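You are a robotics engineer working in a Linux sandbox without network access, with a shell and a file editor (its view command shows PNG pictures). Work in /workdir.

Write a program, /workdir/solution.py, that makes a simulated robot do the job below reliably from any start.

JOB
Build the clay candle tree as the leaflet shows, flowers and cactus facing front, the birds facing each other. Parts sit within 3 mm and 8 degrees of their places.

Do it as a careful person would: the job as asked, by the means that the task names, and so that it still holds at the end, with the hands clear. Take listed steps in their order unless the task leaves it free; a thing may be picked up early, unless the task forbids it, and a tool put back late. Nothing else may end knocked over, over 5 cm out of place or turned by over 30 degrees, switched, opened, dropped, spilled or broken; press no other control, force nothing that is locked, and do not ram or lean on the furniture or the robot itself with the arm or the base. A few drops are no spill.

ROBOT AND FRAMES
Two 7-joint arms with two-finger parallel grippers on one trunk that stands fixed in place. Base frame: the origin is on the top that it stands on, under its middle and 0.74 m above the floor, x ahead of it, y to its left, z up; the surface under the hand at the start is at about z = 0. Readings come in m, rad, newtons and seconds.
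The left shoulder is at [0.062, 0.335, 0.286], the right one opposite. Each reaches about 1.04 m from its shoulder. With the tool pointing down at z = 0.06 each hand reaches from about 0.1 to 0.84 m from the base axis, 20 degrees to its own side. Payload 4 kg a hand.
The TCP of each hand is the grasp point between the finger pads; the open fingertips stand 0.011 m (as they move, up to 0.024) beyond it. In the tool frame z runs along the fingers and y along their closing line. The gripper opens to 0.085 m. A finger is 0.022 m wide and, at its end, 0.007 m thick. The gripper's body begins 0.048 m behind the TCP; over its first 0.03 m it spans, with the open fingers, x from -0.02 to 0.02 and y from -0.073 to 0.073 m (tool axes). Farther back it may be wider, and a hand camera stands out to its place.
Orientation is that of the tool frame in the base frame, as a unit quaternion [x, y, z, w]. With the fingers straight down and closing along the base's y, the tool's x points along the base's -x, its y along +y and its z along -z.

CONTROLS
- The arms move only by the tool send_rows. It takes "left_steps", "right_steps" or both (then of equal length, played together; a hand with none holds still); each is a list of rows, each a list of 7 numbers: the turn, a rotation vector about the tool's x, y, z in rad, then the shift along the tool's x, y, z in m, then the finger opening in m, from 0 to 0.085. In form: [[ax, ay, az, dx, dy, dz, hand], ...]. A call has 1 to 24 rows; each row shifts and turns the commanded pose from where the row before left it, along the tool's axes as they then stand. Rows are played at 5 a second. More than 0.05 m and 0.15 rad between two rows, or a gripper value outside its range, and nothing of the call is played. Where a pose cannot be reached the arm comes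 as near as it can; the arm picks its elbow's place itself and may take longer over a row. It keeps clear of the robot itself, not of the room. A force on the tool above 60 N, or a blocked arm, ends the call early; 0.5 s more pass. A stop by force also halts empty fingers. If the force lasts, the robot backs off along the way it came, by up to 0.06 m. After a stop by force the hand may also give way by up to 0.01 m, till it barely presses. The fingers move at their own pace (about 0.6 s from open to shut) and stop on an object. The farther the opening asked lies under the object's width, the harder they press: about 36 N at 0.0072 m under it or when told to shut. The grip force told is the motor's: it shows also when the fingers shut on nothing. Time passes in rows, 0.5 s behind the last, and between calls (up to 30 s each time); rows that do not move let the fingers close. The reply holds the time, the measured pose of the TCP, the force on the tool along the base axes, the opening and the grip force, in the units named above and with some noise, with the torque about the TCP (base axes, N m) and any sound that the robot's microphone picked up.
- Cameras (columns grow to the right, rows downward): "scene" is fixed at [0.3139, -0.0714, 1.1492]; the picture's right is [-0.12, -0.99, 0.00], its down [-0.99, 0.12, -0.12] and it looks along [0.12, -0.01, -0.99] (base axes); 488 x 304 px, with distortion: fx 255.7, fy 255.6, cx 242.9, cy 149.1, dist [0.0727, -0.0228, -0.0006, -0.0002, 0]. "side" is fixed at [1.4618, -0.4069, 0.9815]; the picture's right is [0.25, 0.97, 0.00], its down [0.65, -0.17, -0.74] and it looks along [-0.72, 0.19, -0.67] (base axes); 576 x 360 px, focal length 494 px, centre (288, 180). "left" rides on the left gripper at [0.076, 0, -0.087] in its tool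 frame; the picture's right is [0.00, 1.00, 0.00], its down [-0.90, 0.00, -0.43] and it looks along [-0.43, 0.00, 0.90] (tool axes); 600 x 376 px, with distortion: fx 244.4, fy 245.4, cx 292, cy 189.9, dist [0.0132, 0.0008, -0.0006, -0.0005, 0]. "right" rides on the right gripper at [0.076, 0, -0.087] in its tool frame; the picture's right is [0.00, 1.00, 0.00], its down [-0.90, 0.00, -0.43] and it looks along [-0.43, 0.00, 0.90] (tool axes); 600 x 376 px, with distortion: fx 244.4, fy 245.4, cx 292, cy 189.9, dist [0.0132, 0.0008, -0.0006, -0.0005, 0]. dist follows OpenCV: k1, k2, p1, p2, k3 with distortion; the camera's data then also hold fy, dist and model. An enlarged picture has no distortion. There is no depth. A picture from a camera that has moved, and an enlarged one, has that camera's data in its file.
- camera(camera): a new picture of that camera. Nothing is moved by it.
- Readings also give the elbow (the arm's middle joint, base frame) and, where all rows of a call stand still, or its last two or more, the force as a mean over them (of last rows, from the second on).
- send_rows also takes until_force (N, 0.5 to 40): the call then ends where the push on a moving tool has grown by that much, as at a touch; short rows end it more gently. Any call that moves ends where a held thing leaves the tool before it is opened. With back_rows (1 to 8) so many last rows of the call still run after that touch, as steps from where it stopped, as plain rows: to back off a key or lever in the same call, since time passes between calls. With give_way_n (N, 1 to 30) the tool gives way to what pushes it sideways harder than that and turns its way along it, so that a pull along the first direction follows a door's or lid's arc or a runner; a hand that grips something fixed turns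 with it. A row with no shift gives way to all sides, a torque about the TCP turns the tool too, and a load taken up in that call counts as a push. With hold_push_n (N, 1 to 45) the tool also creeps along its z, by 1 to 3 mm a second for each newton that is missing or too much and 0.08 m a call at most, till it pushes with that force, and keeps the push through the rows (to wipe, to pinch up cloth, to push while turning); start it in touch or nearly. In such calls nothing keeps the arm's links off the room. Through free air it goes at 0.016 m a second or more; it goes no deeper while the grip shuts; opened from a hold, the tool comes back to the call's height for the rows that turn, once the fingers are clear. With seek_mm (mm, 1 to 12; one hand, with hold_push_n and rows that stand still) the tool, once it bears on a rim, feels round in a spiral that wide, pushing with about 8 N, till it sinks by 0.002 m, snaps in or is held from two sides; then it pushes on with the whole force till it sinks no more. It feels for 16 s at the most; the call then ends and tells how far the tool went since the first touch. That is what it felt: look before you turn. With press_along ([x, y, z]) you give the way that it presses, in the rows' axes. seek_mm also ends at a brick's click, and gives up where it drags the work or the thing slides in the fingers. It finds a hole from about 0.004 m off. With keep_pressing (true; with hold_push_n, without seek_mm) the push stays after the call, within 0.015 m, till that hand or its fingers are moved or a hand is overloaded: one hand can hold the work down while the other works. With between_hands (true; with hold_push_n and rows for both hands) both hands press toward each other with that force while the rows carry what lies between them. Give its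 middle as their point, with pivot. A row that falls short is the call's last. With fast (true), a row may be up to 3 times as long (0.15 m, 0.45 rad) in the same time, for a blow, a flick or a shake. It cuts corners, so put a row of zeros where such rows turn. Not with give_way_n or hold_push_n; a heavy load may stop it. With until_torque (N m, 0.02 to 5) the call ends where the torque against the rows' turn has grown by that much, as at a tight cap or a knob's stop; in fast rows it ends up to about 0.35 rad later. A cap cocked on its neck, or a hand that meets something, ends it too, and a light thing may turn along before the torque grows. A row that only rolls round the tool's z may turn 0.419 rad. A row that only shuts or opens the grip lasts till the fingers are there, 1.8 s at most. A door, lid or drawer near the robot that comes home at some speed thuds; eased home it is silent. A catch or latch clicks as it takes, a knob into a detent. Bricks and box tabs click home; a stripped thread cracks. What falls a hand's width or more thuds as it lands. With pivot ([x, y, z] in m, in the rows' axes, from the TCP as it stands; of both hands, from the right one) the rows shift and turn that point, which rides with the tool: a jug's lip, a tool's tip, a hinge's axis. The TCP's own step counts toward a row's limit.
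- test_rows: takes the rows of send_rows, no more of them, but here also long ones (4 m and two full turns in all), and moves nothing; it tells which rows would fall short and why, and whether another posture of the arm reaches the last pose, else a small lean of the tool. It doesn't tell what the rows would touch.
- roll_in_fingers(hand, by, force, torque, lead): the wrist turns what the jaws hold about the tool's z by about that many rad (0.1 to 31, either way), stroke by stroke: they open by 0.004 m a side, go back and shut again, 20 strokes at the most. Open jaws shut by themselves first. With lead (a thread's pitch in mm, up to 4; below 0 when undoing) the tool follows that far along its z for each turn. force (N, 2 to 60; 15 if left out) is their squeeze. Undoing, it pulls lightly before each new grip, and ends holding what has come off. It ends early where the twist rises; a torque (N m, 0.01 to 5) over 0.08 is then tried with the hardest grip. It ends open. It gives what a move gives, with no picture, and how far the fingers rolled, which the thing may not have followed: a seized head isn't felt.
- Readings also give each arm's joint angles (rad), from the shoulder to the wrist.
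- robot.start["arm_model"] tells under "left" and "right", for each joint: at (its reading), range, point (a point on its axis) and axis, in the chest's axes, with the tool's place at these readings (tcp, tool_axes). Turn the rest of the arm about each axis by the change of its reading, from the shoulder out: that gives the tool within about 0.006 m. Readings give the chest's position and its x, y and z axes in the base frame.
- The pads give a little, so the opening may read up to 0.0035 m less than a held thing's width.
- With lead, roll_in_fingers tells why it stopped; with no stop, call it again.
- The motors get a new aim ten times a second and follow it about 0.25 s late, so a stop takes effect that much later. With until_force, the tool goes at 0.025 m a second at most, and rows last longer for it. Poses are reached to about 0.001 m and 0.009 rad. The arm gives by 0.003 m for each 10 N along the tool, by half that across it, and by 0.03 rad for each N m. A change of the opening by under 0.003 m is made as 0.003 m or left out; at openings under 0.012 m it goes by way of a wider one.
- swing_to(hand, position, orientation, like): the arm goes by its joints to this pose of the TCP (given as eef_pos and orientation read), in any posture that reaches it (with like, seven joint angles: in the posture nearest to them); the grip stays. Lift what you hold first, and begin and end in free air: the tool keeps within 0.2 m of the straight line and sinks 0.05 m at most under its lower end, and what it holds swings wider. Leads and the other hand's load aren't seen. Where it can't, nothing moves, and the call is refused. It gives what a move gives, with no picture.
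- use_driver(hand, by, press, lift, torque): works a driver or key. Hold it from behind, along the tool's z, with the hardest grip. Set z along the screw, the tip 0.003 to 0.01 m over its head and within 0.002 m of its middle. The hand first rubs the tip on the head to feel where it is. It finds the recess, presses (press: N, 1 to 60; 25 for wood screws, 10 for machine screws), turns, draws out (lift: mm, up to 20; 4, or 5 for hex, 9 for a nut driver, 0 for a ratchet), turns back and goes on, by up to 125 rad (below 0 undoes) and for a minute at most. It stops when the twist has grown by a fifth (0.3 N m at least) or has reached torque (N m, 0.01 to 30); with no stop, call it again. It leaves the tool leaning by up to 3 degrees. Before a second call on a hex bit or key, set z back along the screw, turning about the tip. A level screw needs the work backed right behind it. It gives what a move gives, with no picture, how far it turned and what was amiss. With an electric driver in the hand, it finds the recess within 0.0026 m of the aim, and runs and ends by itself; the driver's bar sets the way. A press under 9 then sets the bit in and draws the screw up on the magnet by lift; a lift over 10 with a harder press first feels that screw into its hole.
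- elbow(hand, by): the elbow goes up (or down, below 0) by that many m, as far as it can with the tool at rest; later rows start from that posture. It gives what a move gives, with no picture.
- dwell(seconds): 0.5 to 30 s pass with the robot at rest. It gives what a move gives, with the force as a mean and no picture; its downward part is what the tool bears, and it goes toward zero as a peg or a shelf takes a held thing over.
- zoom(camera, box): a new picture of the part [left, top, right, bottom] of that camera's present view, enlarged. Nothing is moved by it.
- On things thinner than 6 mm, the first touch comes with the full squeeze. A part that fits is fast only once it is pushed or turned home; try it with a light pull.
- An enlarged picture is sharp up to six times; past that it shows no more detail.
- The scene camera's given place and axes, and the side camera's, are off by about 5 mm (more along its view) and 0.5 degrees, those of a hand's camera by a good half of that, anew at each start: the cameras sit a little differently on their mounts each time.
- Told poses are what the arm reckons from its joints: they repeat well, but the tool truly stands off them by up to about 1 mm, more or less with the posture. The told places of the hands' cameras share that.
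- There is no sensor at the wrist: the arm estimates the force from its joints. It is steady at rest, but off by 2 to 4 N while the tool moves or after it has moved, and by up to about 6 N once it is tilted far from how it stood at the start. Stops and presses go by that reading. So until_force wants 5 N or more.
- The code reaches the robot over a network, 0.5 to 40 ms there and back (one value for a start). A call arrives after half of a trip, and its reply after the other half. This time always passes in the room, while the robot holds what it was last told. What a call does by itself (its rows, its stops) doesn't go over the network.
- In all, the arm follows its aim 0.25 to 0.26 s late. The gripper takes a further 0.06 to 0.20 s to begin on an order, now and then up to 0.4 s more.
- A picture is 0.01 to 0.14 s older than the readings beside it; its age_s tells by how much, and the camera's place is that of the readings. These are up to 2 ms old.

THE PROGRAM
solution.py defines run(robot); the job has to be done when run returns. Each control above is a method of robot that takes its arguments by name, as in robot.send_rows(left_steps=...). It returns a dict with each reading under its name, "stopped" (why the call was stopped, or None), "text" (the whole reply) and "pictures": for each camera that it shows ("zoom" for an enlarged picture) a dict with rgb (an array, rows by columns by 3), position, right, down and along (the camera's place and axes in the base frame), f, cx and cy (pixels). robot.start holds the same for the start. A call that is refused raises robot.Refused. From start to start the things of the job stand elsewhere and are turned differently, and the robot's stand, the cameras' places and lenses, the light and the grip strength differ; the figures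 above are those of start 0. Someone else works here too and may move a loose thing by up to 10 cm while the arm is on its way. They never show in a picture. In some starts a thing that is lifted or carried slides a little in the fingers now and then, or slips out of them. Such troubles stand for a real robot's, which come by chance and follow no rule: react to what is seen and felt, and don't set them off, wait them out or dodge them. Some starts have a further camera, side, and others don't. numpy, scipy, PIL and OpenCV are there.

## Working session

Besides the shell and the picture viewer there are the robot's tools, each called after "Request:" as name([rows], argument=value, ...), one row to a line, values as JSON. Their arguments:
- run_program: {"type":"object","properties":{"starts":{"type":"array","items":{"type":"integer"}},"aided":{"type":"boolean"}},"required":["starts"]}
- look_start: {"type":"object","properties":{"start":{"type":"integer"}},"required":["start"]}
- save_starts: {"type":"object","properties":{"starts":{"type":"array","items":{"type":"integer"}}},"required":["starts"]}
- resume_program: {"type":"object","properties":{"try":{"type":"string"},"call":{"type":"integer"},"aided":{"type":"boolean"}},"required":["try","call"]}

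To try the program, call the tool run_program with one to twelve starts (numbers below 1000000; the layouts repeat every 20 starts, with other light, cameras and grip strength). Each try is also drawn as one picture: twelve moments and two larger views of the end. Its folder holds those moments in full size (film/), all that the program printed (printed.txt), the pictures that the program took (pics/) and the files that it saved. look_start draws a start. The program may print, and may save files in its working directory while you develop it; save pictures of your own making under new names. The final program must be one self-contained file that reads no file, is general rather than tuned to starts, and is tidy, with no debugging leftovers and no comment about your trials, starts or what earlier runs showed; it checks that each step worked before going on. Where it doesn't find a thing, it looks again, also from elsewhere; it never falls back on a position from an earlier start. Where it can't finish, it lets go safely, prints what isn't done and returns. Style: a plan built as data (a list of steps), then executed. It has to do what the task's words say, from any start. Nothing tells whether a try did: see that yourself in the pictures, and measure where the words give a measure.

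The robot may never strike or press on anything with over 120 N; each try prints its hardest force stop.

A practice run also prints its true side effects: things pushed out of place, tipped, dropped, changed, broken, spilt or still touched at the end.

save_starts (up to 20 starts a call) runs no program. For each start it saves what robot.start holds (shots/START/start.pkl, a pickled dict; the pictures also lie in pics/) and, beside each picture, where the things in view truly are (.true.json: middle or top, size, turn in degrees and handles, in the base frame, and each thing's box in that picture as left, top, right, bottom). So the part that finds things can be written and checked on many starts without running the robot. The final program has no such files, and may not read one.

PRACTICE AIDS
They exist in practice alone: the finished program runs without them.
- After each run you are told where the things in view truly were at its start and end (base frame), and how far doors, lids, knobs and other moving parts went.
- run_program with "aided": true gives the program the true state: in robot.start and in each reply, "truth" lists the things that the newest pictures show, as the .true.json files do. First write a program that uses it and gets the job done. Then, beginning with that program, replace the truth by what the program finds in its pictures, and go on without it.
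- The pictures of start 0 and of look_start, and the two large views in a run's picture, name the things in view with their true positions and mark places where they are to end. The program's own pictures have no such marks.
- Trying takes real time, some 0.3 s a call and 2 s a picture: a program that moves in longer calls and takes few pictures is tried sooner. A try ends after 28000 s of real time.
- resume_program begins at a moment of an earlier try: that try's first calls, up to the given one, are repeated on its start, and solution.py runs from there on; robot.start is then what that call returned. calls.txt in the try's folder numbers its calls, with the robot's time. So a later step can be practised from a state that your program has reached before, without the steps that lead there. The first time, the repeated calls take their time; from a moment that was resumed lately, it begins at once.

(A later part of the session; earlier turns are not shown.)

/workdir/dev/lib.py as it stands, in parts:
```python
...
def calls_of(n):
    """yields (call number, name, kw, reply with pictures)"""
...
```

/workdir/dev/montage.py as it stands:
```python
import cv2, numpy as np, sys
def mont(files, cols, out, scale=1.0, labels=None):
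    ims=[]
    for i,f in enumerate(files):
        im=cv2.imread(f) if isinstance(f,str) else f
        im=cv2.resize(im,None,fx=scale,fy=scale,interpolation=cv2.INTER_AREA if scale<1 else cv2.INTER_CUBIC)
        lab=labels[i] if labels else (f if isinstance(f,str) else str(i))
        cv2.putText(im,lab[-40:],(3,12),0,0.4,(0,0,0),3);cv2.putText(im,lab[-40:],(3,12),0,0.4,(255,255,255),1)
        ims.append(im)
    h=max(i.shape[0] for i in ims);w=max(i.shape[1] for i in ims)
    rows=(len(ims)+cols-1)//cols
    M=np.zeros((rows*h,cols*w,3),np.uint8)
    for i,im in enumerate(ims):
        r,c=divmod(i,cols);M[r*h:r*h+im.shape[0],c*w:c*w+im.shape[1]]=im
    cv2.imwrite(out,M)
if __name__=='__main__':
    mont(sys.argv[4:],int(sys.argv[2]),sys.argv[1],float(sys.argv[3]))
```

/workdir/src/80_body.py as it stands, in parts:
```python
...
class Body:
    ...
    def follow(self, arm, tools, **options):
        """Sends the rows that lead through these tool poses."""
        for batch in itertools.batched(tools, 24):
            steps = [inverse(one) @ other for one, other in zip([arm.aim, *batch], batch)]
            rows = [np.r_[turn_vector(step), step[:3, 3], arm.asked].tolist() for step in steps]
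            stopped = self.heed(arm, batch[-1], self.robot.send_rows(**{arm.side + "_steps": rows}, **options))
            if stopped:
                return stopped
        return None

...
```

```bash
cd /workdir; cat src/90_builder.py; cat dev/hooks.py
```

```text
# ---------------------------------------------------------------- building

HOVER, DROP, SIDESTEP = 4 * MM, 0.3 * MM, 0.06
TRIES, ADJUSTMENTS = 7, 2

# Where a part is tried in turn if it does not go on: ahead and across (mm), and turned (degrees).
PIN_PROBES = [(0, 0, 0), (1.8, 0, 0), (-1.8, 0, 0), (1, 1.6, 0), (-1, -1.6, 0), (-1, 1.6, 0), (1, -1.6, 0)]
ROD_PROBES = [(0, 0, 0), (0, 0, 5), (0, 0, -5), (1.5, 0, 10), (-1.5, 0, -10)]


class Builder:
    """Works through the plan."""

    def __init__(self, robot):
        self.body = Body(robot)
        self.eyes = Surveyor(self.body)
        self.world, self.arms = self.body.world, self.body.arms

    # ------------------------------------------------------------ taking

    def site_of(self, part, frame):
        """The site of a part that is to be taken: from above if that leaves room, else from the side."""
        holds = holds_of(part.kind) if lean_of(frame) < 0.3 else side_holds(part.kind, frame)
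        site = Site(self.world, part, frame, holds, self.arms)
        return site if best_ways(site) else Site(self.world, part, frame, holds, self.arms, sidestep=SIDESTEP)

    def approach(self, part, *goal):
        """Brings an open hand over a part, in a hold that also suits the site of its `goal`."""
        arm = None
        for _ in range(5):
            ways = best_ways(self.site_of(part, part.pose), *goal)
            if not ways:
                raise Setback(f"there is no way to take the {part.kind.name}")
            if ways[0].arm is arm and effort(arm.joints, ways[0].posture) < 0.4:
                self.body.grip(arm, (ways[0].hold.width + OPENING_PLAY) * MM)
                self.body.settle(arm, ways[0].top)
                return ways[0]
            arm = ways[0].arm
            self.body.travel(arm, *[way.posture for way in ways])
            self.body.grip(arm, (ways[0].hold.width + OPENING_PLAY) * MM)
            self.eyes.relocate(arm, part)
        raise Setback(f"the {part.kind.name} does not keep still")

    def pinch(self, part, *goal):
        """Closes a hand on a part and returns its arm."""
        way = self.approach(part, *goal)
        arm = way.arm
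        arm.width, arm.clear_height = way.hold.width, arm.aim[2, 3]
        stopped = self.body.straight(arm, way.porch, until_force=8)
        if not stopped and gap_between(way.porch, way.tool)[0] > MM:
            arm.porch, stopped = way.porch, self.body.straight(arm, way.tool, until_force=8)
        if not stopped:
            self.body.grip(arm, 0)
            if abs(arm.opening - arm.width * MM) < 4 * MM and self.eyes.note_load(arm, part):
                return arm
        arm.shunned.append(way.posture)
        self.let_go(arm, arm.width)
        raise Setback(f"the fingers did not get hold of the {part.kind.name}")

    def pick(self, part, *goal):
        arm = self.pinch(part, *goal)
        arm.load = part
        self.body.rise(arm)
        return arm

    def let_go(self, arm, width):
        arm.load = None
        self.body.grip(arm, (width + OPENING_PLAY) * MM)
        self.body.rise(arm)

    # ------------------------------------------------------------ setting down

    def bring(self, arm, frame, turns, width, depth=0.0):
        """Takes the load to high over a pose, in one of these turns, however it slides on the way.

        The result tells whether it is still known how the load sits in the fingers.
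        """
        for _ in range(3):
            planned = arm.in_hand
            ways = best_ways(Site(self.world, arm.load, frame, holds_now(arm, turns, width), [arm], depth))
            if not ways:
                raise Setback(f"there is no way to set the {arm.load.kind.name} down")
            self.body.travel(arm, ways[0].posture)
            known = self.eyes.check_load(arm)
            if np.less(gap_between(planned, arm.in_hand), (2.5 * MM, 4 * DEG)).all():
                break
        arm.clear_height = arm.aim[2, 3]
        return known

    def put_down(self, arm, *goal):
        """Sets the load on a free part of the table, so that it can be taken from there to `goal`."""
        part = arm.load
        width = min(np.ptp(apply(arm.in_hand, part.kind.points)[:, 1]) / MM, 72)
        for frame in stands_for(self.world, arm)[:40]:
            ways = best_ways(Site(self.world, part, frame, holds_now(arm, [0], width), [arm]))
            if ways and not arm.mistrust(ways[0].posture):
                if best_ways(self.site_of(part, frame), *(goal if lean_of(frame) < 0.3 else ())):
                    break
        else:
            raise Setback(f"there is no place for the {part.kind.name}")
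        self.bring(arm, frame, [0], width)
        self.world.notice(self.body.wide(arm.side))
        others = Obstacles(self.world, [other.points() for other in self.world.parts if other is not part])
        if others.room(apply(frame, part.kind.points), 0.01).min() < 0.01:
            raise Setback("the place is taken")
        tool = frame @ inverse(arm.in_hand)
        self.body.settle(arm, raised(tool, arm.clear_height - tool[2, 3]))
        self.body.straight(arm, tool, 4 * MM, until_force=7)
        self.world.upset |= not part.upright()
        part.worth = 0
        self.let_go(arm, width)
        self.eyes.relocate(arm, part)

    def over_seat(self, arm, height, probe=(0, 0, 0)):
        """The pose of the tool that holds the load so high over its seat."""
        part, (*aside, turn) = arm.load, probe
        frame = part.kind.nearest_alike(self.world.seat(part.step), part.pose) @ pose(UP * height, UP * turn * DEG)
        return shifted(frame @ inverse(arm.in_hand), level_with(arm.tool)[:3, :2] @ aside * MM)

    def lower(self, arm, probe):
        """Lowers the load onto its seat, and tells whether it got there.

        Far out on the long bough it may press only lightly, or the tree would tip.
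        """
        part, depth = arm.load, arm.load.step.depth * MM
        seat = self.world.seat(part.step)
        far_out = np.linalg.norm((seat - self.world.built["foot"].pose)[:2, 3]) > 0.12
        height = depth
        for _ in range(5):
            entering = depth - height < 0.02 < depth - 0.01
            goal = self.over_seat(arm, depth - 0.024 if entering else DROP, probe)
            stride = 1.5 * MM if depth - height < 0.02 else 4 * MM
            stopped = self.body.straight(arm, goal, stride, until_force=5 if far_out else 8)
            before, height = height, apply(inverse(seat), part.pose[:3, 3])[2]
            if height < 4 * MM:
                return not (far_out and self.eyes.bough_yields(arm))
            if stopped and (height > depth - 6 * MM or before - height < 2.5 * MM):
                break
        return False

    def seat_load(self, arm):
        """Measures the tree and the load against each other, and sets the load on its seat."""
        part, step = arm.load, arm.load.step
        base, depth = self.world.built[step.base], step.depth * MM
        overview = self.eyes.past_load(arm, np.r_[base.points(), self.world.built["foot"].points()])
        self.eyes.measure_tree([overview], base)
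        self.world.notice(overview)
        for probe in ROD_PROBES if depth > 0.02 else PIN_PROBES:
            self.body.settle(arm, self.over_seat(arm, depth + HOVER))
            if not self.eyes.check_load(arm):
                break
            near = base.points()[np.linalg.norm(base.points() - part.pose[:3, 3], axis=1) < 0.04]
            self.eyes.measure_tree([overview, self.eyes.past_load(arm, np.r_[part.points(), near])], base)
            self.body.settle(arm, self.over_seat(arm, depth + HOVER / 2, probe))
            if self.lower(arm, probe):
                self.eyes.check_load(arm)
                return
            self.body.straight(arm, self.over_seat(arm, depth + HOVER, probe))
        raise Setback(f"the {part.kind.name} does not go on")

    def leave_straight(self, arm, part):
        """Leads a seated part, and with it the bough under it, to where it belongs, and lets go."""
        change = self.world.straightening(part)
        if gap_between(part.pose, change @ part.pose)[0] < 0.7 * MM:
            change = np.eye(4)
        frame = change @ part.pose @ yawed(-self.world.off_turn(part))
        if not np.less(gap_between(part.pose, frame), (0.7 * MM, 1.5 * DEG)).all():
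            self.body.straight(arm, frame @ inverse(part.pose) @ arm.aim, 2 * MM, until_force=8)
            self.world.move(part.base, change @ part.base.pose)
            self.world.move(part, frame)
        self.let_go(arm, arm.width)
        part.state = DOUBTFUL
        self.eyes.judge(part, self.body.enlarged(arm.side, part.points(), 4))
        part.state = RIGHT if part.state == RIGHT else DOUBTFUL

    def place(self, arm, step):
        part, symmetry = arm.load, step.kind.symmetry
        turns = range(0, 360, 360 // symmetry if symmetry else 15)
        part.step = step
        if not self.bring(arm, self.world.seat(step), turns, arm.width, step.depth * MM):
            raise Setback(f"the {part.kind.name} has shifted too far in the fingers")
        try:
            self.seat_load(arm)
        except Setback:
            if arm.load is None:  # it has slipped out right over its seat, and may well be on it
                self.world.parts.append(self.world.missed.pop())
                self.world.build_in(part, step)
            raise
        arm.load = None
        self.world.build_in(part, step)
        self.leave_straight(arm, part)

    # ------------------------------------------------------------ the work

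    def add(self, step):
        """Builds a step's part in; or first stands one up anew, if none can go straight there."""
        self.eyes.search(step.kind)
        seat = self.world.seat(step)
        parts = sorted(self.world.loose(step.kind), key=lambda part: gap_between(part.pose, seat)[0])
        options = []
        for part in parts:
            site = self.site_of(part, part.pose)
            goal = Site(self.world, part, seat, holds_of(step.kind), self.arms, step.depth * MM)
            if part.upright() and best_ways(site, goal):
                return self.place(self.pick(part, goal), step)
            options.append((part, site, goal))
        for part, site, goal in options:
            if best_ways(site) and best_ways(goal):
                return self.put_down(self.pick(part), goal)
        return self.make_room(part, part.pose if best_ways(goal) else seat)

    def make_room(self, part, frame):
        """Moves away the nearest loose part that stands close to a pose of this one."""
        own = cKDTree(apply(frame, part.kind.points))
        gaps = {other: own.query(other.points())[0].min() for other in self.world.loose() if other is not part}
        for other in sorted(gaps, key=gaps.get):
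            if gaps[other] < 0.06 and best_ways(self.site_of(other, other.pose)):
                return self.put_down(self.pick(other))
        self.eyes.explore(part.middle(), 0.28, self.arms)
        raise Setback(f"there is no way to bring the {part.kind.name} to its place")

    def adjust(self, step):
        part = self.world.built[step.name]
        self.leave_straight(self.pinch(part), part)
        self.world.doubt_all()

    def clear_up(self):
        """Deals with all that an earlier setback has left behind."""
        for arm in self.arms:
            self.body.rise(arm)
        if self.world.tree_astray:
            self.eyes.find_tree()
        for arm in self.arms:
            if arm.load:
                self.put_down(arm)
        self.eyes.look_for_missed()

    def attempt(self, action, *arguments):
        """Carries out an action and tells whether it went without a setback."""
        try:
            action(*arguments)
        except (Setback, self.body.robot.Refused) as setback:
            print(f"setback: {setback}")
            return False
        return True

    def work(self):
        """Takes the first step that is not done, again and again, and at last looks over the whole tree."""
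        tries, adjusted, reviewed = Counter(), Counter(), False
        if not any(self.attempt(self.eyes.get_ready) for _ in range(TRIES)):
            return
        while any(self.attempt(self.clear_up) for _ in range(TRIES)):
            built = self.world.built
            step = next((step for step in PLAN if step.name not in built
                         or built[step.name].state == CROOKED and adjusted[step.name] < ADJUSTMENTS), None)
            if step is None and reviewed or step and tries[step.name] == TRIES:
                return
            if step is None:
                self.world.doubt_all()
                reviewed = True
            elif step.name in built:
                adjusted[step.name] += 1
                self.attempt(self.adjust, step)
            else:
                tries[step.name] += 1
                if self.attempt(self.add, step):
                    self.body.forgive()

    def withdraw(self):
        for arm in self.arms:
            self.body.rise(arm)
            if arm.load:
                self.put_down(arm)
            if self.world.built:
                self.body.park(arm, 0.05, np.array([part.middle() for part in self.world.built.values()]))


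def run(robot):
    builder = Builder(robot)
    builder.work()
    builder.attempt(builder.withdraw)
    built = builder.world.built
    undone = [step.name for step in PLAN if step.name not in built or built[step.name].state != RIGHT]
    print("not done: " + ", ".join(undone) if undone else "the candle tree is built")


# ================= development instrumentation (not part of the final program)
import time as _time, pickle as _pickle, traceback as _tb
_FITS = []
_ST = {"n": 0, "t": 0.0, "pics": 0, "truth": None}
_T0 = _time.process_time()


def _f(x, d=1):
    return np.array2string(np.round(np.asarray(x, float), d), separator=",", suppress_small=True, max_line_width=300).replace(" ", "")


def _log(*a):
    line = f"{_ST['n']:4d} {_ST['t']:6.1f} " + " ".join(str(x) for x in a)
    with open("log.txt", "a") as f:
        f.write(line + "\n")


def _d(a, b):
    c = inverse(a) @ b
    return _f(c[:3, 3] / MM) + _f(turn_vector(c) / DEG)


def _events(old, new):
    if len(old) != len(new) or [t["name"] for t in old] != [t["name"] for t in new]:
        return
    loads = [a.load.middle() for a in _ST.get("arms", []) if a.load]
    for a, b in zip(old, new):
        d = np.linalg.norm(np.subtract(a["centre"], b["centre"]))
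        if (d > 0.004 or abs(a["tilt"] - b["tilt"]) > 5) and not any(np.linalg.norm(m - a["centre"]) < 0.012 for m in loads):
            _log("EVENT", a["name"], _f(np.multiply(a["centre"], 1000), 0), "->", _f(np.multiply(b["centre"], 1000), 0), "yaw", a["yaw"], b["yaw"], "tilt", b["tilt"])


def _true(part):
    pts = part.kind.points
    mid = apply(part.pose, (pts.min(0) + pts.max(0)) / 2 * (part.kind is BIRD, 0, 0) + UP * _HEIGHT.get(part.kind, part.kind.height) / 2)
    t = min(_ST["truth"] or [{"centre": (9, 9, 9)}], key=lambda t: np.linalg.norm(t["centre"] - mid))
    if np.linalg.norm(t["centre"] - mid) > 0.015:
        return "-"
    sym = part.kind.symmetry
    return _f((t["centre"] - mid) / MM) + (" yaw %.1f" % wrap(t["yaw"] - yaw_of(part.pose) / DEG, 360 / sym) if sym else "") + f" tilt {t['tilt']}"


_HEIGHT = {}


class _Proxy:
    def __init__(self, robot):
        self._r, self.start, self.Refused, self.replies = robot, robot.start, robot.Refused, []

    def __getattr__(self, name):
        def call(**kw):
            try:
                r = getattr(self._r, name)(**kw)
            except self.Refused as e:
                _log("REFUSED", name, str(e)[:200])
                self.replies.append((name, kw, str(e)))
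                raise
            _ST["n"] += 1
            _ST["t"] = r.get("t", _ST["t"])
            if r.get("truth"):
                _events(_ST["truth"] or [], r["truth"])
                _ST["truth"] = r["truth"]
            self.replies.append((name, kw, {k: v for k, v in r.items() if k != "pictures"}))
            if r.get("stopped"):
                _log("STOPPED", name, r["stopped"])
            return r
        return call


def _wrap(cls, name, after=None, before=None):
    old = getattr(cls, name)

    def new(self, *a, **k):
        keep = before(self, *a, **k) if before else None
        out = old(self, *a, **k)
        if after:
            after(self, keep, out, *a, **k)
        return out
    setattr(cls, name, new)


def _overlay(view, solids, others, name):
    im = np.ascontiguousarray(view.rgb[..., ::-1].astype(np.uint8))
    e = outline(view, solids, others)
    if e:
        im[:] = (255 * (im / 255.0) ** 0.6).astype(np.uint8)
        px = view.project(e.points)
        sc = view.focal / np.median(view.local(e.points)[:, 2]) * MM
        off, plain = find_edges(view, e, px, max(2, int(sc)), int(2.5 + 0.4 * sc))
        for (x, y), o, p in zip(px.astype(int), off, plain):
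            im[max(y, 0), max(x, 0)] = (0, 255, 255) if p > 0.3 and abs(o) < np.hypot(1, 0.5 * sc) else (0, 0, 255) if p > 0.3 else (255, 0, 0)
    cv2.imwrite(name, im, [cv2.IMWRITE_JPEG_QUALITY, 92])


_refine = refine


def refine(views, solids, guess, free, others=(), reaches=(4, 2, 1), mount_free=np.zeros((0, 6)), **k):
    fit = _refine(views, solids, guess, free, others, reaches, mount_free, **k)
    name = next((kind.name for kind in KIT if kind.solids[0] is solids[0]), "?")
    _log("  fit", name, len(views), "agree %.2f" % fit.agreement, "moved", _d(guess, fit.pose),
         "at", _f(fit.pose[:3, 3] / MM), "yaw %.1f lean %.1f" % (yaw_of(fit.pose) / DEG, lean_of(fit.pose) / DEG),
         *(["mount", _d(np.eye(4), fit.mount)] if len(mount_free) else []))
    _FITS.append((_ST["n"], name, [(v.frame, v.focal, v.centre, v.size, v.grey, [tuple(s) for s in v.robot], getattr(v, "call", None)) for v in views], [tuple(s) for s in solids], guess, free, [tuple(s) for s in others], reaches, fit.pose, fit.agreement))
    if views:
        _overlay(views[-1].moved(fit.mount), turned(solids, fit.pose), others, _ST.get("dir", "") + f"ov_{_ST['n']:04d}_{name.replace(' ', '_')}.jpg")
    return fit


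_wrap(Body, "straight", lambda s, k, out, arm, tool, *a, **kw: _log("  straight", arm.side[0], "%.1f" % (k / MM), "err", _f((arm.tool - tool)[:3, 3] / MM), _f(turn_vector(arm.tool @ inverse(tool)) / DEG), "F", _f(arm.force), kw or ""),
      lambda s, arm, tool, *a, **kw: gap_between(arm.tool, tool)[0])
_wrap(Body, "view_of", lambda s, k, out, *a: setattr(out, "call", _ST["n"]))
_wrap(Body, "grip", lambda s, k, out, arm, o: _log("  grip", arm.side[0], o, "->", arm.opening, "drift", _d(k, arm.tool)), lambda s, arm, o: arm.tool)
_wrap(Body, "swing", lambda s, k, out, arm, goal: _log("  swing", arm.side[0], _f(goal, 2), "off %.2f" % np.abs(goal - arm.joints).max(), _f(arm.tool[:3, 3] / MM, 0)))
def _desc(p):
    return f"{p.kind.name.replace(' ', '_')}{_f(p.pose[:2, 3] / MM, 0).replace('.', '')}{p.worth:.2f}" + ("L" if lean_of(p.pose) > 0.3 else "")


def _noticed(s, k, out, *a, **kw):
    old = {p: (kind, at, d) for p, kind, at, d in k}
    news = ["-" + d for p, (_, _, d) in old.items() if p not in s.parts]
    news += [("~" if p in old else "+") + _desc(p) for p in s.parts if p not in old or old[p][0] is not p.kind or np.linalg.norm(old[p][1] - p.pose[:3, 3]) > 0.012]
    if news:
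        _log("  notice", *news)


_wrap(World, "notice", _noticed, lambda s, *a, **kw: [(p, p.kind, p.pose[:3, 3].copy(), _desc(p)) for p in s.parts])
_wrap(Surveyor, "get_ready", lambda s, k, out: _log("READY", len(s.world.parts), *sorted(map(_desc, s.world.parts))))
_wrap(World, "find_furniture", lambda s, k, out, *a: _log("  furniture", _f(s.table[:2, 3] / MM, 0), "%.0f" % (yaw_of(s.table) / DEG), _f(s.leaflet[:2, 3] / MM, 0), "%.0f" % (yaw_of(s.leaflet) / DEG)))
_wrap(Builder, "add", before=lambda s, step: _log("STEP", step.name, "cpu %.0f" % (_time.process_time() - _T0)))
_wrap(Builder, "make_room", before=lambda s, part, f: _log("NOTE make_room", _desc(part)))
_wrap(Builder, "adjust", before=lambda s, step: _log("NOTE adjust", step.name))
_wrap(Builder, "put_down", before=lambda s, arm, *g: _log("NOTE put_down", arm.load.kind.name, len(g)))
_wrap(Surveyor, "review", before=lambda s: (lambda d: d and _log("NOTE review", *(d if len(d) < 3 else [len(d)])))([p.step.name for p in s.world.built.values() if p.state == DOUBTFUL]))
_wrap(Surveyor, "judge", lambda s, k, out, part, view: _log("  judge", part.step.name, part.state, _d(part.kind.nearest_alike(s.world.seat(part.step), part.pose), part.pose), "sway %.1f" % (gap_between(part.pose, s.world.straightening(part) @ part.pose)[0] / MM), "true", _true(part)))
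_wrap(Surveyor, "bough_yields", lambda s, k, out, arm: out and _log("NOTE bough yields"))
_wrap(World, "miss", before=lambda s, part: _log("NOTE miss", _desc(part)))
_wrap(Surveyor, "calibrate", lambda s, k, out, arm: _log("CALIBRATED", arm.side, _d(k, arm.mount), _f(arm.mount[:3, 3] / MM)), lambda s, arm: arm.mount)
_wrap(Surveyor, "check_load", lambda s, k, out, arm, *a: _log("  in hand", _f(arm.in_hand[:3, 3] / MM), "change", _d(k, arm.in_hand), "true", _true(arm.load), "foot", _true(s.world.built["foot"]), "alike %.2f" % _ST["alike"]), lambda s, arm, *a: arm.in_hand)
_wrap(Builder, "place", lambda s, k, out, arm, step, *a: _log("PLACED", step.name, "true", _true(s.world.built[step.name]), "base", _true(s.world.built[step.base])))
_wrap(Builder, "lower", lambda s, k, out, arm, probe: _log("  lowered", out, probe, "height %.1f" % (apply(inverse(s.world.seat(arm.load.step)), arm.load.pose[:3, 3])[2] / MM)))
_slide_between = slide_between


def slide_between(*a):
    out = _slide_between(*a)
    _ST["alike"] = out[1]
    return out


_wrap(Body, "__init__", lambda s, *a: _ST.update(arms=s.arms))
_init = Setback.__init__


def _setback(self, *a):
    _log("SETBACK", *a)
    _init(self, *a)


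Setback.__init__ = _setback
_run = run


def run(robot):
    proxy = _Proxy(robot)
    try:
        _run(proxy)
    except Exception:
        _log(_tb.format_exc())
        print(_tb.format_exc()[-1500:])
    else:
        print(" " * 3000)
    _log("END cpu %.0f" % (_time.process_time() - _T0))
    _pickle.dump(_FITS, open("fits.pkl", "wb"))
    _pickle.dump(proxy.replies, open("replies.pkl", "wb"))
    _pickle.dump({k: v for k, v in robot.start.items() if k != "pictures"}, open("start.pkl", "wb"))
```

```bash
cd /workdir; ls runs | tail -30; python3 dev/sum.py 14 32 | cut -c1-200 | head -70; cat dev/lib.py; cat dev/sum.py
```

```text
011_start1
011_start2
011_start9
012_start0
012_start1
012_start10
012_start11
012_start13
012_start2
012_start3
012_start4
012_start5
012_start6
012_start7
012_start8
013_start0
013_start3
013_start5
014_start20
014_start21
014_start22
014_start25
014_start26
014_start28
014_start29
014_start30
014_start32
014_start33
014_start38
014_start39
== 32: placed 7; 271  414.9 END cpu 77 | 53:R swing_to it found no way there; nothing moved x3 | 229:the fingers did not get hold of the pink flower (right pink flower) | 230:R swing_to it found no wa
import glob,sys
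sys.path.insert(0,'/workdir/dev')
from common import loadpic,load,truth
from montage import mont
for _f in sorted(glob.glob('/workdir/src/*.py')):
    exec(compile(open(_f).read(),_f,'exec'),globals())
NM={'clay tree foot':'foot','clay cactus':'cactus','clay pineapple':'pineapple','yellow clay flower':'yellow flower','pink clay flower':'pink flower','clay bird':'bird','candle cup':'cup','red candle':'candle'}
KN={k.name:k for k in KIT}
def edge_overlay(im,view,solids,col=(0,255,255),scale=1):
    v=View(view.frame,view.focal*scale,view.centre*scale,view.size*scale)
    d,w=render(v,solids)
    e=(w!=np.roll(w,1,0))|(w!=np.roll(w,1,1))
    im[e]=col
    return im

import pickle,os,re,time
def rundir(n):
    a,*b=str(n).split('.')
    return glob.glob(f'/workdir/runs/{int(a):03d}_'+(f'start{b[0]}' if b else '*'))[0]
def start_of(n):
    r=rundir(n)
    st=pickle.load(open(r+'/start.pkl','rb')) if os.path.exists(r+'/start.pkl') else dict(load(int(r.split('start')[-1])))
    st['pictures']={os.path.basename(f)[4:-4]:loadpic(f) for f in glob.glob(r+'/pics/000_*.png')}
    return st
def calls_of(n):
    """yields (call number, name, kw, reply with pictures)"""
    r=rundir(n);files=[f for f in sorted(glob.glob(r+'/pics/*.png'),key=lambda f:int(os.path.basename(f).split('_')[0])) if not os.path.basename(f).startswith('000_')];i=0;c=0
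    for name,kw,rep in pickle.load(open(r+'/replies.pkl','rb')):
        if isinstance(rep,str): yield c,name,kw,rep;continue
        c+=1
        if name in('camera','zoom'):
            f=files[i];i+=1;rep['file']=f
        yield c,name,kw,rep
class Fake:
    class Refused(Exception): pass
    def __init__(s,n): s.start=start_of(n)
def replay(n,upto=10**9):
    """yields (call, body, camera, is_zoom, picture loader)"""
    b=Body(Fake(n))
    for cam in('scene','left','right'): b.world.find_furniture(b.wide(cam,b.robot.start['pictures'][cam]))
    for c,name,kw,rep in calls_of(n):
        if c>upto: break
        if isinstance(rep,str): continue
        if 'left_eef_pos' in rep:
            for a in b.arms: a.read(rep)
        if 'file' in rep and rep['file'] is not None: yield c,b,kw['camera'],name=='zoom',(lambda f=rep['file']:loadpic(f))
def hooks():
    os.makedirs('/tmp/ov',exist_ok=True)
    for f in glob.glob('/tmp/ov/*'): os.remove(f)
    exec(open('/workdir/dev/hooks.py').read().replace('with open("log.txt", "a") as f:\n        f.write(line + "\\n")','print(line)'),globals())
    _ST['dir']='/tmp/ov/'
def fits_of(n):
    """the fits of a run with their views rebuilt; and the tool poses per call"""
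    files={};reps={}
    for c,name,kw,rep in calls_of(n):
        if isinstance(rep,str): continue
        reps[c]=(name,kw,rep)
        if 'file' in rep: files[c]=rep['file']
    def mk(v):
        frame,focal,centre,size,grey,robot,call=v
        rgb=View.of(loadpic(files[call])).rgb
        return View(frame,focal,centre,size,rgb,grey,[Solid(*s) for s in robot])
    out=[]
    for c,name,views,solids,guess,free,others,reaches,p,agree in pickle.load(open(rundir(n)+'/fits.pkl','rb')):
        out.append(dict(c=c,name=name,views=(lambda views=views:[mk(v) for v in views]),solids=[Solid(*s) for s in solids],guess=guess,free=free,others=[Solid(*s) for s in others],reaches=reaches,pose=p,agree=agree))
    return out,reps
def tool_of(reps,c,side):
    while side+'_eef_pos' not in reps[c][2]: c-=1
    r=reps[c][2];return pose(r[side+'_eef_pos'],Rotation.from_quat(r[side+'_orientation']).as_matrix())
def f1(x,d=1): return np.array2string(np.round(np.asarray(x,float),d)+0,separator=',',suppress_small=True,max_line_width=300).replace(' ','')
"""sum.py run [starts]: short account of what went wrong"""
import sys,glob,re
n=int(sys.argv[1])
for r in sorted(glob.glob(f'/workdir/runs/{n:03d}_start*'),key=lambda r:int(r.split('start')[-1].split('_')[0])):
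    s=r.split('start')[-1]
    if sys.argv[2:] and s not in sys.argv[2:]: continue
    L=open(r+'/log.txt').read().split('\n');out=[];step='';stops=0;placed=0
    for l in L:
        w=l.split()
        if len(w)<3: continue
        if w[2]=='STEP': step=l.split('STEP ')[1].split(' cpu')[0]
        elif w[2]=='PLACED': placed+=1
        elif w[2]=='STOPPED':
            if 'as was asked' in l: t=f'touch({step})'
            else: t=f'{w[0]}:STOP '+l.split('): ')[-1][:28]
            out.append(t)
        elif w[2] in('SETBACK','EVENT','REFUSED','NOTE'): out.append(f"{w[0]}:"+('' if w[2]=='SETBACK' else w[2][0]+' ')+' '.join(w[3:]).replace('.,',',').replace('.]',']').replace('clay ','')[:90]+(f' ({step})' if w[2]=='SETBACK' else ''))
        elif 'Error' in l: out.append(l[:150])
    o2=[]
    for t in out:
        k=t.split(':',1)[-1]
        if o2 and o2[-1][1]==k: o2[-1][2]+=1
        else: o2.append([t,k,1])
    print(f'== {s}: placed {placed};',L[-2].split(None,0)[0].strip() if len(L)>1 else '','|',' | '.join(t+(f' x{c}' if c>1 else '') for t,k,c in o2))
```

```bash
cd /workdir; cat dev/t4.py; cat dev/t22.py; cat dev/ed.py; cat dev/tr.py
```

```text
from lib import *
import time
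def world_of(s):
    d=load(s);arms=[Arm(h,d) for h in('left','right')];w=World(arms)
    v=View.of(d['pictures']['scene'],robot=w.robot());v.grey=w.table_colour(v);w.find_furniture(v)
    for a in arms:
        u=View.of(d['pictures'][a.side],robot=w.robot());u.grey=w.table_colour(u)
        if u.grey is not None: w.find_furniture(u)
    for t in truth(s):
        k=NM.get(t['name'],t['name'])
        if k in KN: w.parts.append(Part(KN[k],pose([*t['centre'][:2],0])@yawed(t['yaw']*DEG),1))
    for f in sorted(glob.glob('/workdir/runs/*_start*/log.txt'))[::-1]:
        if int(f.split('start')[-1].split('/')[0].split('_')[0])%20!=s: continue
        for l in open(f):
            if ' READY ' in l:
                for k,x,y in re.findall(r'(\w+)\[(-?\d+),(-?\d+)\]0.[56]',l):
                    k=KN[k.replace('_',' ')];p=np.array([int(x),int(y),0])*MM
                    if len(w.loose(k))<KIT[k] and all(np.linalg.norm(q.pose[:3,3]-p)>.025 for q in w.parts): w.parts.append(Part(k,pose(p),1))
    w.unexplored=0;f=w.loose(FOOT)[0];f.base=w.built['foot']=f
    return w
def builder_of(s):
    b=Builder.__new__(Builder);b.world=world_of(s);b.arms=b.world.arms;return b
def nm(w): return f'{w.arm.side[0]}{w.hold.key[0]}/{w.hold.key[1]}'
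if __name__=='__main__':
  for s in map(int,sys.argv[1:]):
    B=builder_of(s);w=B.world;t0=time.time();out=[];n=len(w.parts)
    for st in PLAN:
        tg=w.seat(st);c=sorted(w.loose(st.kind),key=lambda p:gap_between(p.pose,tg)[0]);res=None
        for p in c:
            a=B.site_of(p,p.pose);b=Site(w,p,tg,holds_of(p.kind),w.arms,st.depth*MM);ways=best_ways(a,b)
            if ways:
                res='' if min(a.room(ways[0]),b.room(ways[1]))>.005 and abs(ways[0].hold.key[0])<40 and not a.beside else f'{nm(ways[0])}({a.room(ways[0])*1000:.0f},{b.room(ways[1])*1000:.0f})'+'S'*bool(a.beside);break
        if res is None:
            p=c[0] if c else Part(st.kind,tg,1);b=Site(w,p,tg,holds_of(p.kind),w.arms,st.depth*MM)
            wb=best_ways(b);wa=best_ways(B.site_of(p,p.pose)) if c else None
            res=('' if not c else 'STAGE:'+nm(wa[0]) if wa else 'NOPICK'+f1(p.pose[:2,3]/MM,0))+(('>'+nm(wb[0]) if c else '') if wb else ' NOPLACE')
        if res: out.append(''.join(x[0] for x in st.name.split())+'='+res)
        if not c: w.parts.append(p)
        w.build_in(p,st)
    print(s,n,'parts',round(time.time()-t0),'s',' '.join(out),flush=True)
from t4 import *
ims=[]
for s,x,y in eval(sys.argv[1]):
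    w=world_of(s);v=View(pose((x*MM,y*MM,3))@pose(turn=(np.pi,0,0)),3000,(250,250),(500,500))
    S=w.around()+MAST[:-1]+[q for a in w.arms for q in a.column()];d,k=render(v,S)
    pal=np.array([(255,60,0),(0,160,0),(0,220,255),(0,120,255),(0,0,230),(180,80,255),(255,255,255),(0,0,0),(60,60,60),(0,0,0),(90,90,140),(170,170,170)],np.uint8)
    im=pal[np.array([q.colour for q in S]+[11])[k]];im[k>=0]=(im[k>=0]*(1-.0*d[k>=0,None])).astype(np.uint8);im[(k!=np.roll(k,1,0))|(k!=np.roll(k,1,1))]//=2
    cv2.putText(im,str(s),(5,20),0,.7,(0,0,0),2);ims.append(im)
cv2.imwrite('/tmp/m.png',np.hstack(ims))
def sub(f,a,b,n=1):
    import glob
    if not f.endswith('.py'): f=glob.glob(f'/workdir/src/{f}*.py')[0]
    s=open(f).read();assert a in s,(f,a);open(f,'w').write(s.replace(a,b,n))
def between(f,a,b,new):
    import glob
    if not f.endswith('.py'): f=glob.glob(f'/workdir/src/{f}*.py')[0]
    s=open(f).read();i=s.index(a);j=s.index(b,i+1) if b else len(s);open(f,'w').write(s[:i]+new+s[j:])
"""tr.py run.start from to name...: truth of named things over calls"""
import sys,pickle,glob,numpy as np
a,b=sys.argv[1].split('.')
r=glob.glob(f'/workdir/runs/{int(a):03d}_start{b}')[0]
lo,hi=int(sys.argv[2]),int(sys.argv[3]);names=sys.argv[4:]
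c=0;last={}
for name,kw,rep in pickle.load(open(r+'/replies.pkl','rb')):
    if isinstance(rep,str): continue
    c+=1
    if lo<=c<=hi and rep.get('truth'):
        T=rep['truth'];T=T if isinstance(T,list) else T.get('things',T)
        out=[]
        for t in T:
            if any(n in t['name'] for n in names):
                s=' '.join(f"{k[:4]}={np.round(np.array(v)*1000).astype(int).tolist() if k in('middle','top','size') else v}" for k,v in t.items() if k not in('name','box','boxes','handles') and 'box' not in k)
                if s not in last: out.append(t['name']+' '+s);last[s]=1
        if out: print(c,name,kw.get('camera',''),' | '.join(out))
```

```bash
cd /workdir; grep -n -v "fit \|in hand\|notice" runs/014_start32/log.txt | sed -n '/^[0-9]*: *22[0-9] /,$p' | cut -c1-210 | head -60; grep -h REFUSED runs/*/log.txt | cut -c14-80 | sort | uniq -c; grep -c REFUSED runs/01[234]*/log.txt | grep -v ":0"
```

```text
247: 221  345.7   swing r [-1.99,0.7,0.,2.35,-0.23,0.96,-0.03] off 0.01 [85.,-418.,95.]
248: 221  345.7   grip r 0.033 -> 0.0331 drift [0.,0.,0.][0.,0.,0.]
250: 223  345.7   grip r 0.033 -> 0.0331 drift [0.,0.,0.][0.,0.,0.]
251: 224  347.1   straight r 1.3 err [-1.6,-0.7,0.6] [-0.2,-0.,-0.2] F [-2.3,2.7,2.8] 
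252: 225  350.4   straight r 1.8 err [0.3,-0.2,-0.5] [0.1,0.2,0.2] F [-1.9,3.7,2.2] 
253: 226  351.1   straight r 68.1 err [0.3,0.2,65.2] [0.1,0.2,0.2] F [-0.8,3.6,3.9] {'until_force': 8}
254: 227  352.2   grip r 0 -> 0.0 drift [0.1,-0.1,-0.1][-0.1,0.1,-0.1]
255: 228  353.3   grip r 0.033 -> 0.0329 drift [0.,0.,0.][0.,0.,0.]
256: 229  354.0   straight r 3.4 err [0.2,-0.3,0.3] [-0.1,0.1,0.1] F [-1.9,3.6,1.2] 
257: 229  354.0 SETBACK the fingers did not get hold of the pink flower
258: 229  354.0 STEP right pink flower cpu 66
259: 230  361.5   swing r [-1.36,0.05,0.,1.4,0.,1.7,-0.89] off 0.07 [129.,-653.,434.]
260: 230  361.5 REFUSED swing_to it found no way there; nothing moved
261: 233  376.6   swing r [-1.55,0.78,0.6,2.37,-0.48,1.1,-2.73] off 0.07 [86.,-418.,95.]
262: 233  376.6   grip r 0.033 -> 0.0329 drift [0.,0.,0.][0.,0.,0.]
264: 235  376.6   grip r 0.033 -> 0.0329 drift [0.,0.,0.][0.,0.,0.]
265: 236  378.0   straight r 2.1 err [-0.9,-2.1,0.5] [-0.2,-0.1,0.6] F [-2.5,-0.6,3.2] 
266: 237  378.8   straight r 2.3 err [-0.9,-2.1,0.5] [-0.2,-0.1,0.6] F [-2.5,-0.6,3.2] 
267: 238  379.4   straight r 2.3 err [-0.9,-2.1,0.5] [-0.2,-0.1,0.6] F [-2.4,-0.6,3.2] 
268: 238  379.4 SETBACK the hand cannot get there
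269: 238  379.4 STEP right pink flower cpu 68
270: 238  379.4 REFUSED swing_to it found no way there; nothing moved
271: 239  382.3   swing r [-1.55,0.77,0.6,2.37,-0.48,1.1,-2.72] off 0.07 [86.,-418.,95.]
272: 239  382.3   grip r 0.033 -> 0.0329 drift [0.,0.,0.][0.,0.,0.]
274: 241  382.3   grip r 0.033 -> 0.0329 drift [0.,0.,0.][0.,0.,0.]
275: 242  383.8   straight r 2.2 err [-0.9,-1.9,0.4] [-0.2,-0.1,0.7] F [-2.4,-0.6,3.2] 
276: 243  384.5   straight r 2.2 err [-0.9,-1.8,0.4] [-0.2,-0.1,0.1] F [-2.5,0.1,3.1] 
277: 244  385.2   straight r 2.1 err [-0.9,-1.8,0.3] [-0.2,-0.1,0.1] F [-2.5,0.1,3.1] 
278: 244  385.2 SETBACK the hand cannot get there
279: 244  385.2 STEP right pink flower cpu 70
280: 244  385.2 REFUSED swing_to it found no way there; nothing moved
281: 245  388.2   swing r [-1.55,0.77,0.6,2.37,-0.48,1.1,-2.72] off 0.07 [86.,-417.,95.]
282: 245  388.2   grip r 0.033 -> 0.0329 drift [0.,0.,0.][0.,0.,0.]
284: 247  388.2   grip r 0.033 -> 0.0329 drift [0.,0.,0.][0.,0.,0.]
285: 248  389.5   straight r 1.4 err [-0.6,-1.2,0.1] [-0.2,-0.1,0.2] F [-1.9,1.3,2.3] 
286: 249  390.2   straight r 1.3 err [-0.6,-1.2,0.1] [-0.2,-0.1,0.2] F [-1.9,1.3,2.2] 
287: 250  390.9   straight r 1.3 err [-0.6,-1.2,0.1] [-0.2,-0.1,0.2] F [-1.9,1.3,2.2] 
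288: 250  390.9 SETBACK the hand cannot get there
289: 250  390.9 STEP right pink flower cpu 71
290: 250  390.9 REFUSED swing_to it found no way there; nothing moved
291: 251  393.9   swing r [-1.55,0.77,0.6,2.37,-0.48,1.1,-2.72] off 0.07 [86.,-417.,95.]
292: 251  393.9   grip r 0.033 -> 0.0329 drift [0.,0.,0.][0.,0.,0.]
294: 253  393.9   grip r 0.033 -> 0.0329 drift [0.,0.,0.][0.,0.,0.]
295: 254  395.3   straight r 1.4 err [-0.5,-1.2,0.] [-0.2,-0.1,0.2] F [-1.9,1.3,2.2] 
296: 255  396.0   straight r 1.4 err [-0.5,-1.2,0.] [-0.2,-0.1,0.2] F [-1.8,1.3,2.2] 
297: 256  396.7   straight r 1.4 err [-0.5,-1.2,0.] [-0.2,-0.1,0.2] F [-1.8,1.3,2.2] 
298: 256  396.7 SETBACK the hand cannot get there
299: 256  396.7 STEP right pink flower cpu 73
300: 256  396.7 REFUSED swing_to it found no way there; nothing moved
301: 257  399.7   swing r [-1.55,0.77,0.6,2.37,-0.48,1.1,-2.72] off 0.07 [86.,-417.,95.]
302: 257  399.7   grip r 0.033 -> 0.0329 drift [0.,0.,0.][0.,0.,0.]
304: 259  399.7   grip r 0.033 -> 0.0329 drift [0.,0.,0.][0.,0.,0.]
305: 260  401.1   straight r 1.3 err [-0.5,-1.2,-0.1] [-0.2,-0.1,0.1] F [-1.9,1.3,2.2] 
306: 261  401.9   straight r 1.3 err [-0.5,-1.2,-0.1] [-0.2,-0.1,0.1] F [-1.9,1.3,2.2] 
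307: 262  402.6   straight r 1.3 err [-0.5,-1.2,-0.1] [-0.2,-0.1,0.1] F [-1.9,1.3,2.3] 
308: 262  402.6 SETBACK the hand cannot get there
309: 262  402.6 STEP right pink flower cpu 75
310: 262  402.6 REFUSED swing_to it found no way there; nothing moved
311: 263  405.5   swing r [-1.55,0.77,0.6,2.37,-0.48,1.1,-2.72] off 0.07 [86.,-417.,95.]
312: 263  405.5   grip r 0.033 -> 0.0329 drift [0.,0.,0.][0.,0.,0.]
     12 EFUSED swing_to it found no way there; nothing moved
runs/014_start26/log.txt:1
runs/014_start32/log.txt:9
runs/014_start38/log.txt:2
```

```bash
cd /workdir; ./py dev/t22.py "[(12,100,-380)]" 2>&1 | tail -3; ls runs/014_start32/film | head -20; ./py - <<'E'
import sys
sys.path.insert(0,'dev')
from lib import *
for c,name,kw,rep in calls_of('14.32'):
    if c in (226,227,228,229,231,232) and not isinstance(rep,str) and name in('send_rows','swing_to'):
        print(c,name,rep['text'][:700].replace('\n',' | '));print()
E
```

```text
00_0s.png
01_22s.png
02_43s.png
03_73s.png
04_96s.png
05_117s.png
06_149s.png
07_178s.png
08_227s.png
09_290s.png
10_346s.png
11_415s.png
226 send_rows t: 351.1 | left_eef_pos: [0.3638, 0.1996, 0.435] | left_orientation: [0.951, 0.311, -0.004, -0.003] | left_contact_force: [-1.4, -0.2, 1.6] | left_ft_torque: [-0.04, -0.36, 0.05] | left_grip_width: 0.0329 | left_gripper_force: 0.2 | left_joint angles: [0.55, 0.047, 0.161, 1.401, -0.007, 1.702, -1.023] | left_elbow: [0.0798, 0.3241, 0.7061] | right_eef_pos: [0.0865, -0.417, 0.0914] | right_orientation: [-0.401, 0.813, 0.189, 0.378] | right_contact_force: [-0.8, 3.6, 3.9] | right_ft_torque: [-0.74, 0.03, 0.0] | right_grip_width: 0.0331 | right_gripper_force: 0.0 | right_joint angles: [-1.183, 1.133, 1.227, 2.379, -0.667, 1.449, 0.949] | right_elbow: [0.1958, -0.6889, 0.459] | right hand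 out of reach, approached as far as the a

227 send_rows t: 352.2 | left_eef_pos: [0.3638, 0.1996, 0.435] | left_orientation: [0.951, 0.311, -0.004, -0.003] | left_contact_force: [-1.3, -0.2, 1.6] | left_mean force: [-1.41, -0.17, 1.62] | left_ft_torque: [-0.03, -0.35, 0.05] | left_grip_width: 0.0329 | left_gripper_force: 0.0 | left_joint angles: [0.55, 0.047, 0.161, 1.401, -0.007, 1.702, -1.023] | left_elbow: [0.0798, 0.3241, 0.7061] | right_eef_pos: [0.0865, -0.4171, 0.0914] | right_orientation: [-0.402, 0.813, 0.189, 0.377] | right_contact_force: [-0.8, 3.6, 3.9] | right_mean force: [-0.77, 3.63, 3.9] | right_ft_torque: [-0.75, 0.03, 0.01] | right_grip_width: 0.0 | right_gripper_force: 31.8 | right_joint angles: [-1.183, 1.133, 1.227, 2.379, -0.667, 1.449, 0.949] | right_elbow: [

228 send_rows t: 353.3 | left_eef_pos: [0.3638, 0.1997, 0.435] | left_orientation: [0.951, 0.311, -0.004, -0.003] | left_contact_force: [-1.3, -0.1, 1.6] | left_mean force: [-1.4, -0.17, 1.63] | left_ft_torque: [-0.04, -0.36, 0.06] | left_grip_width: 0.0329 | left_gripper_force: 0.1 | left_joint angles: [0.55, 0.047, 0.161, 1.401, -0.007, 1.702, -1.023] | left_elbow: [0.0798, 0.3241, 0.7061] | right_eef_pos: [0.0865, -0.4171, 0.0914] | right_orientation: [-0.402, 0.813, 0.189, 0.377] | right_contact_force: [-0.8, 3.6, 3.8] | right_mean force: [-0.78, 3.64, 3.87] | right_ft_torque: [-0.73, 0.02, 0.01] | right_grip_width: 0.0329 | right_gripper_force: 0.0 | right_joint angles: [-1.183, 1.133, 1.227, 2.379, -0.667, 1.449, 0.949] | right_elbow:

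229 send_rows t: 354.0 | left_eef_pos: [0.3638, 0.1996, 0.435] | left_orientation: [0.951, 0.311, -0.004, -0.003] | left_contact_force: [-1.4, -0.1, 1.6] | left_ft_torque: [-0.05, -0.36, 0.05] | left_grip_width: 0.0329 | left_gripper_force: 0.1 | left_joint angles: [0.55, 0.047, 0.161, 1.401, -0.007, 1.702, -1.023] | left_elbow: [0.0798, 0.3241, 0.7061] | right_eef_pos: [0.0867, -0.4173, 0.0951] | right_orientation: [-0.402, 0.813, 0.189, 0.377] | right_contact_force: [-1.9, 3.6, 1.2] | right_ft_torque: [-0.34, -0.27, -0.33] | right_grip_width: 0.0329 | right_gripper_force: 0.0 | right_joint angles: [-1.18, 1.121, 1.236, 2.379, -0.656, 1.452, 0.944] | right_elbow: [0.196, -0.687, 0.463] | right joints allow a turn about the tool's z of: [

231 send_rows t: 366.8 | left_eef_pos: [0.3638, 0.1996, 0.435] | left_orientation: [0.951, 0.311, -0.004, -0.003] | left_contact_force: [-1.4, -0.3, 1.7] | left_ft_torque: [-0.02, -0.35, 0.06] | left_grip_width: 0.0329 | left_gripper_force: 0.0 | left_joint angles: [0.55, 0.047, 0.161, 1.401, -0.007, 1.702, -1.023] | left_elbow: [0.0798, 0.3241, 0.7061] | right_eef_pos: [0.0942, -0.6221, 0.2569] | right_orientation: [0.05, 0.979, 0.188, 0.055] | right_contact_force: [-1.5, 2.0, 2.6] | right_ft_torque: [-0.46, -0.31, 0.05] | right_grip_width: 0.0329 | right_gripper_force: 0.1 | right_joint angles: [-1.431, 0.302, 0.204, 1.754, -0.162, 1.478, -1.562] | right_elbow: [0.072, -0.4562, 0.687] | right joints allow a turn about the tool's z of: [

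232 send_rows t: 372.4 | left_eef_pos: [0.3638, 0.1996, 0.435] | left_orientation: [0.951, 0.311, -0.004, -0.003] | left_contact_force: [-1.3, -0.3, 1.6] | left_ft_torque: [-0.03, -0.34, 0.05] | left_grip_width: 0.0329 | left_gripper_force: 0.1 | left_joint angles: [0.55, 0.047, 0.161, 1.401, -0.007, 1.702, -1.023] | left_elbow: [0.0798, 0.3241, 0.7061] | right_eef_pos: [0.0755, -0.5185, 0.1368] | right_orientation: [0.547, 0.762, 0.345, -0.035] | right_contact_force: [-0.7, 0.8, 2.2] | right_ft_torque: [-0.37, -0.33, 0.2] | right_grip_width: 0.0329 | right_gripper_force: 0.0 | right_joint angles: [-1.471, 0.572, 0.459, 2.094, -0.347, 1.274, -2.201] | right_elbow: [0.0771, -0.56, 0.638] | right joints allow a turn about the tool's z of: [
```

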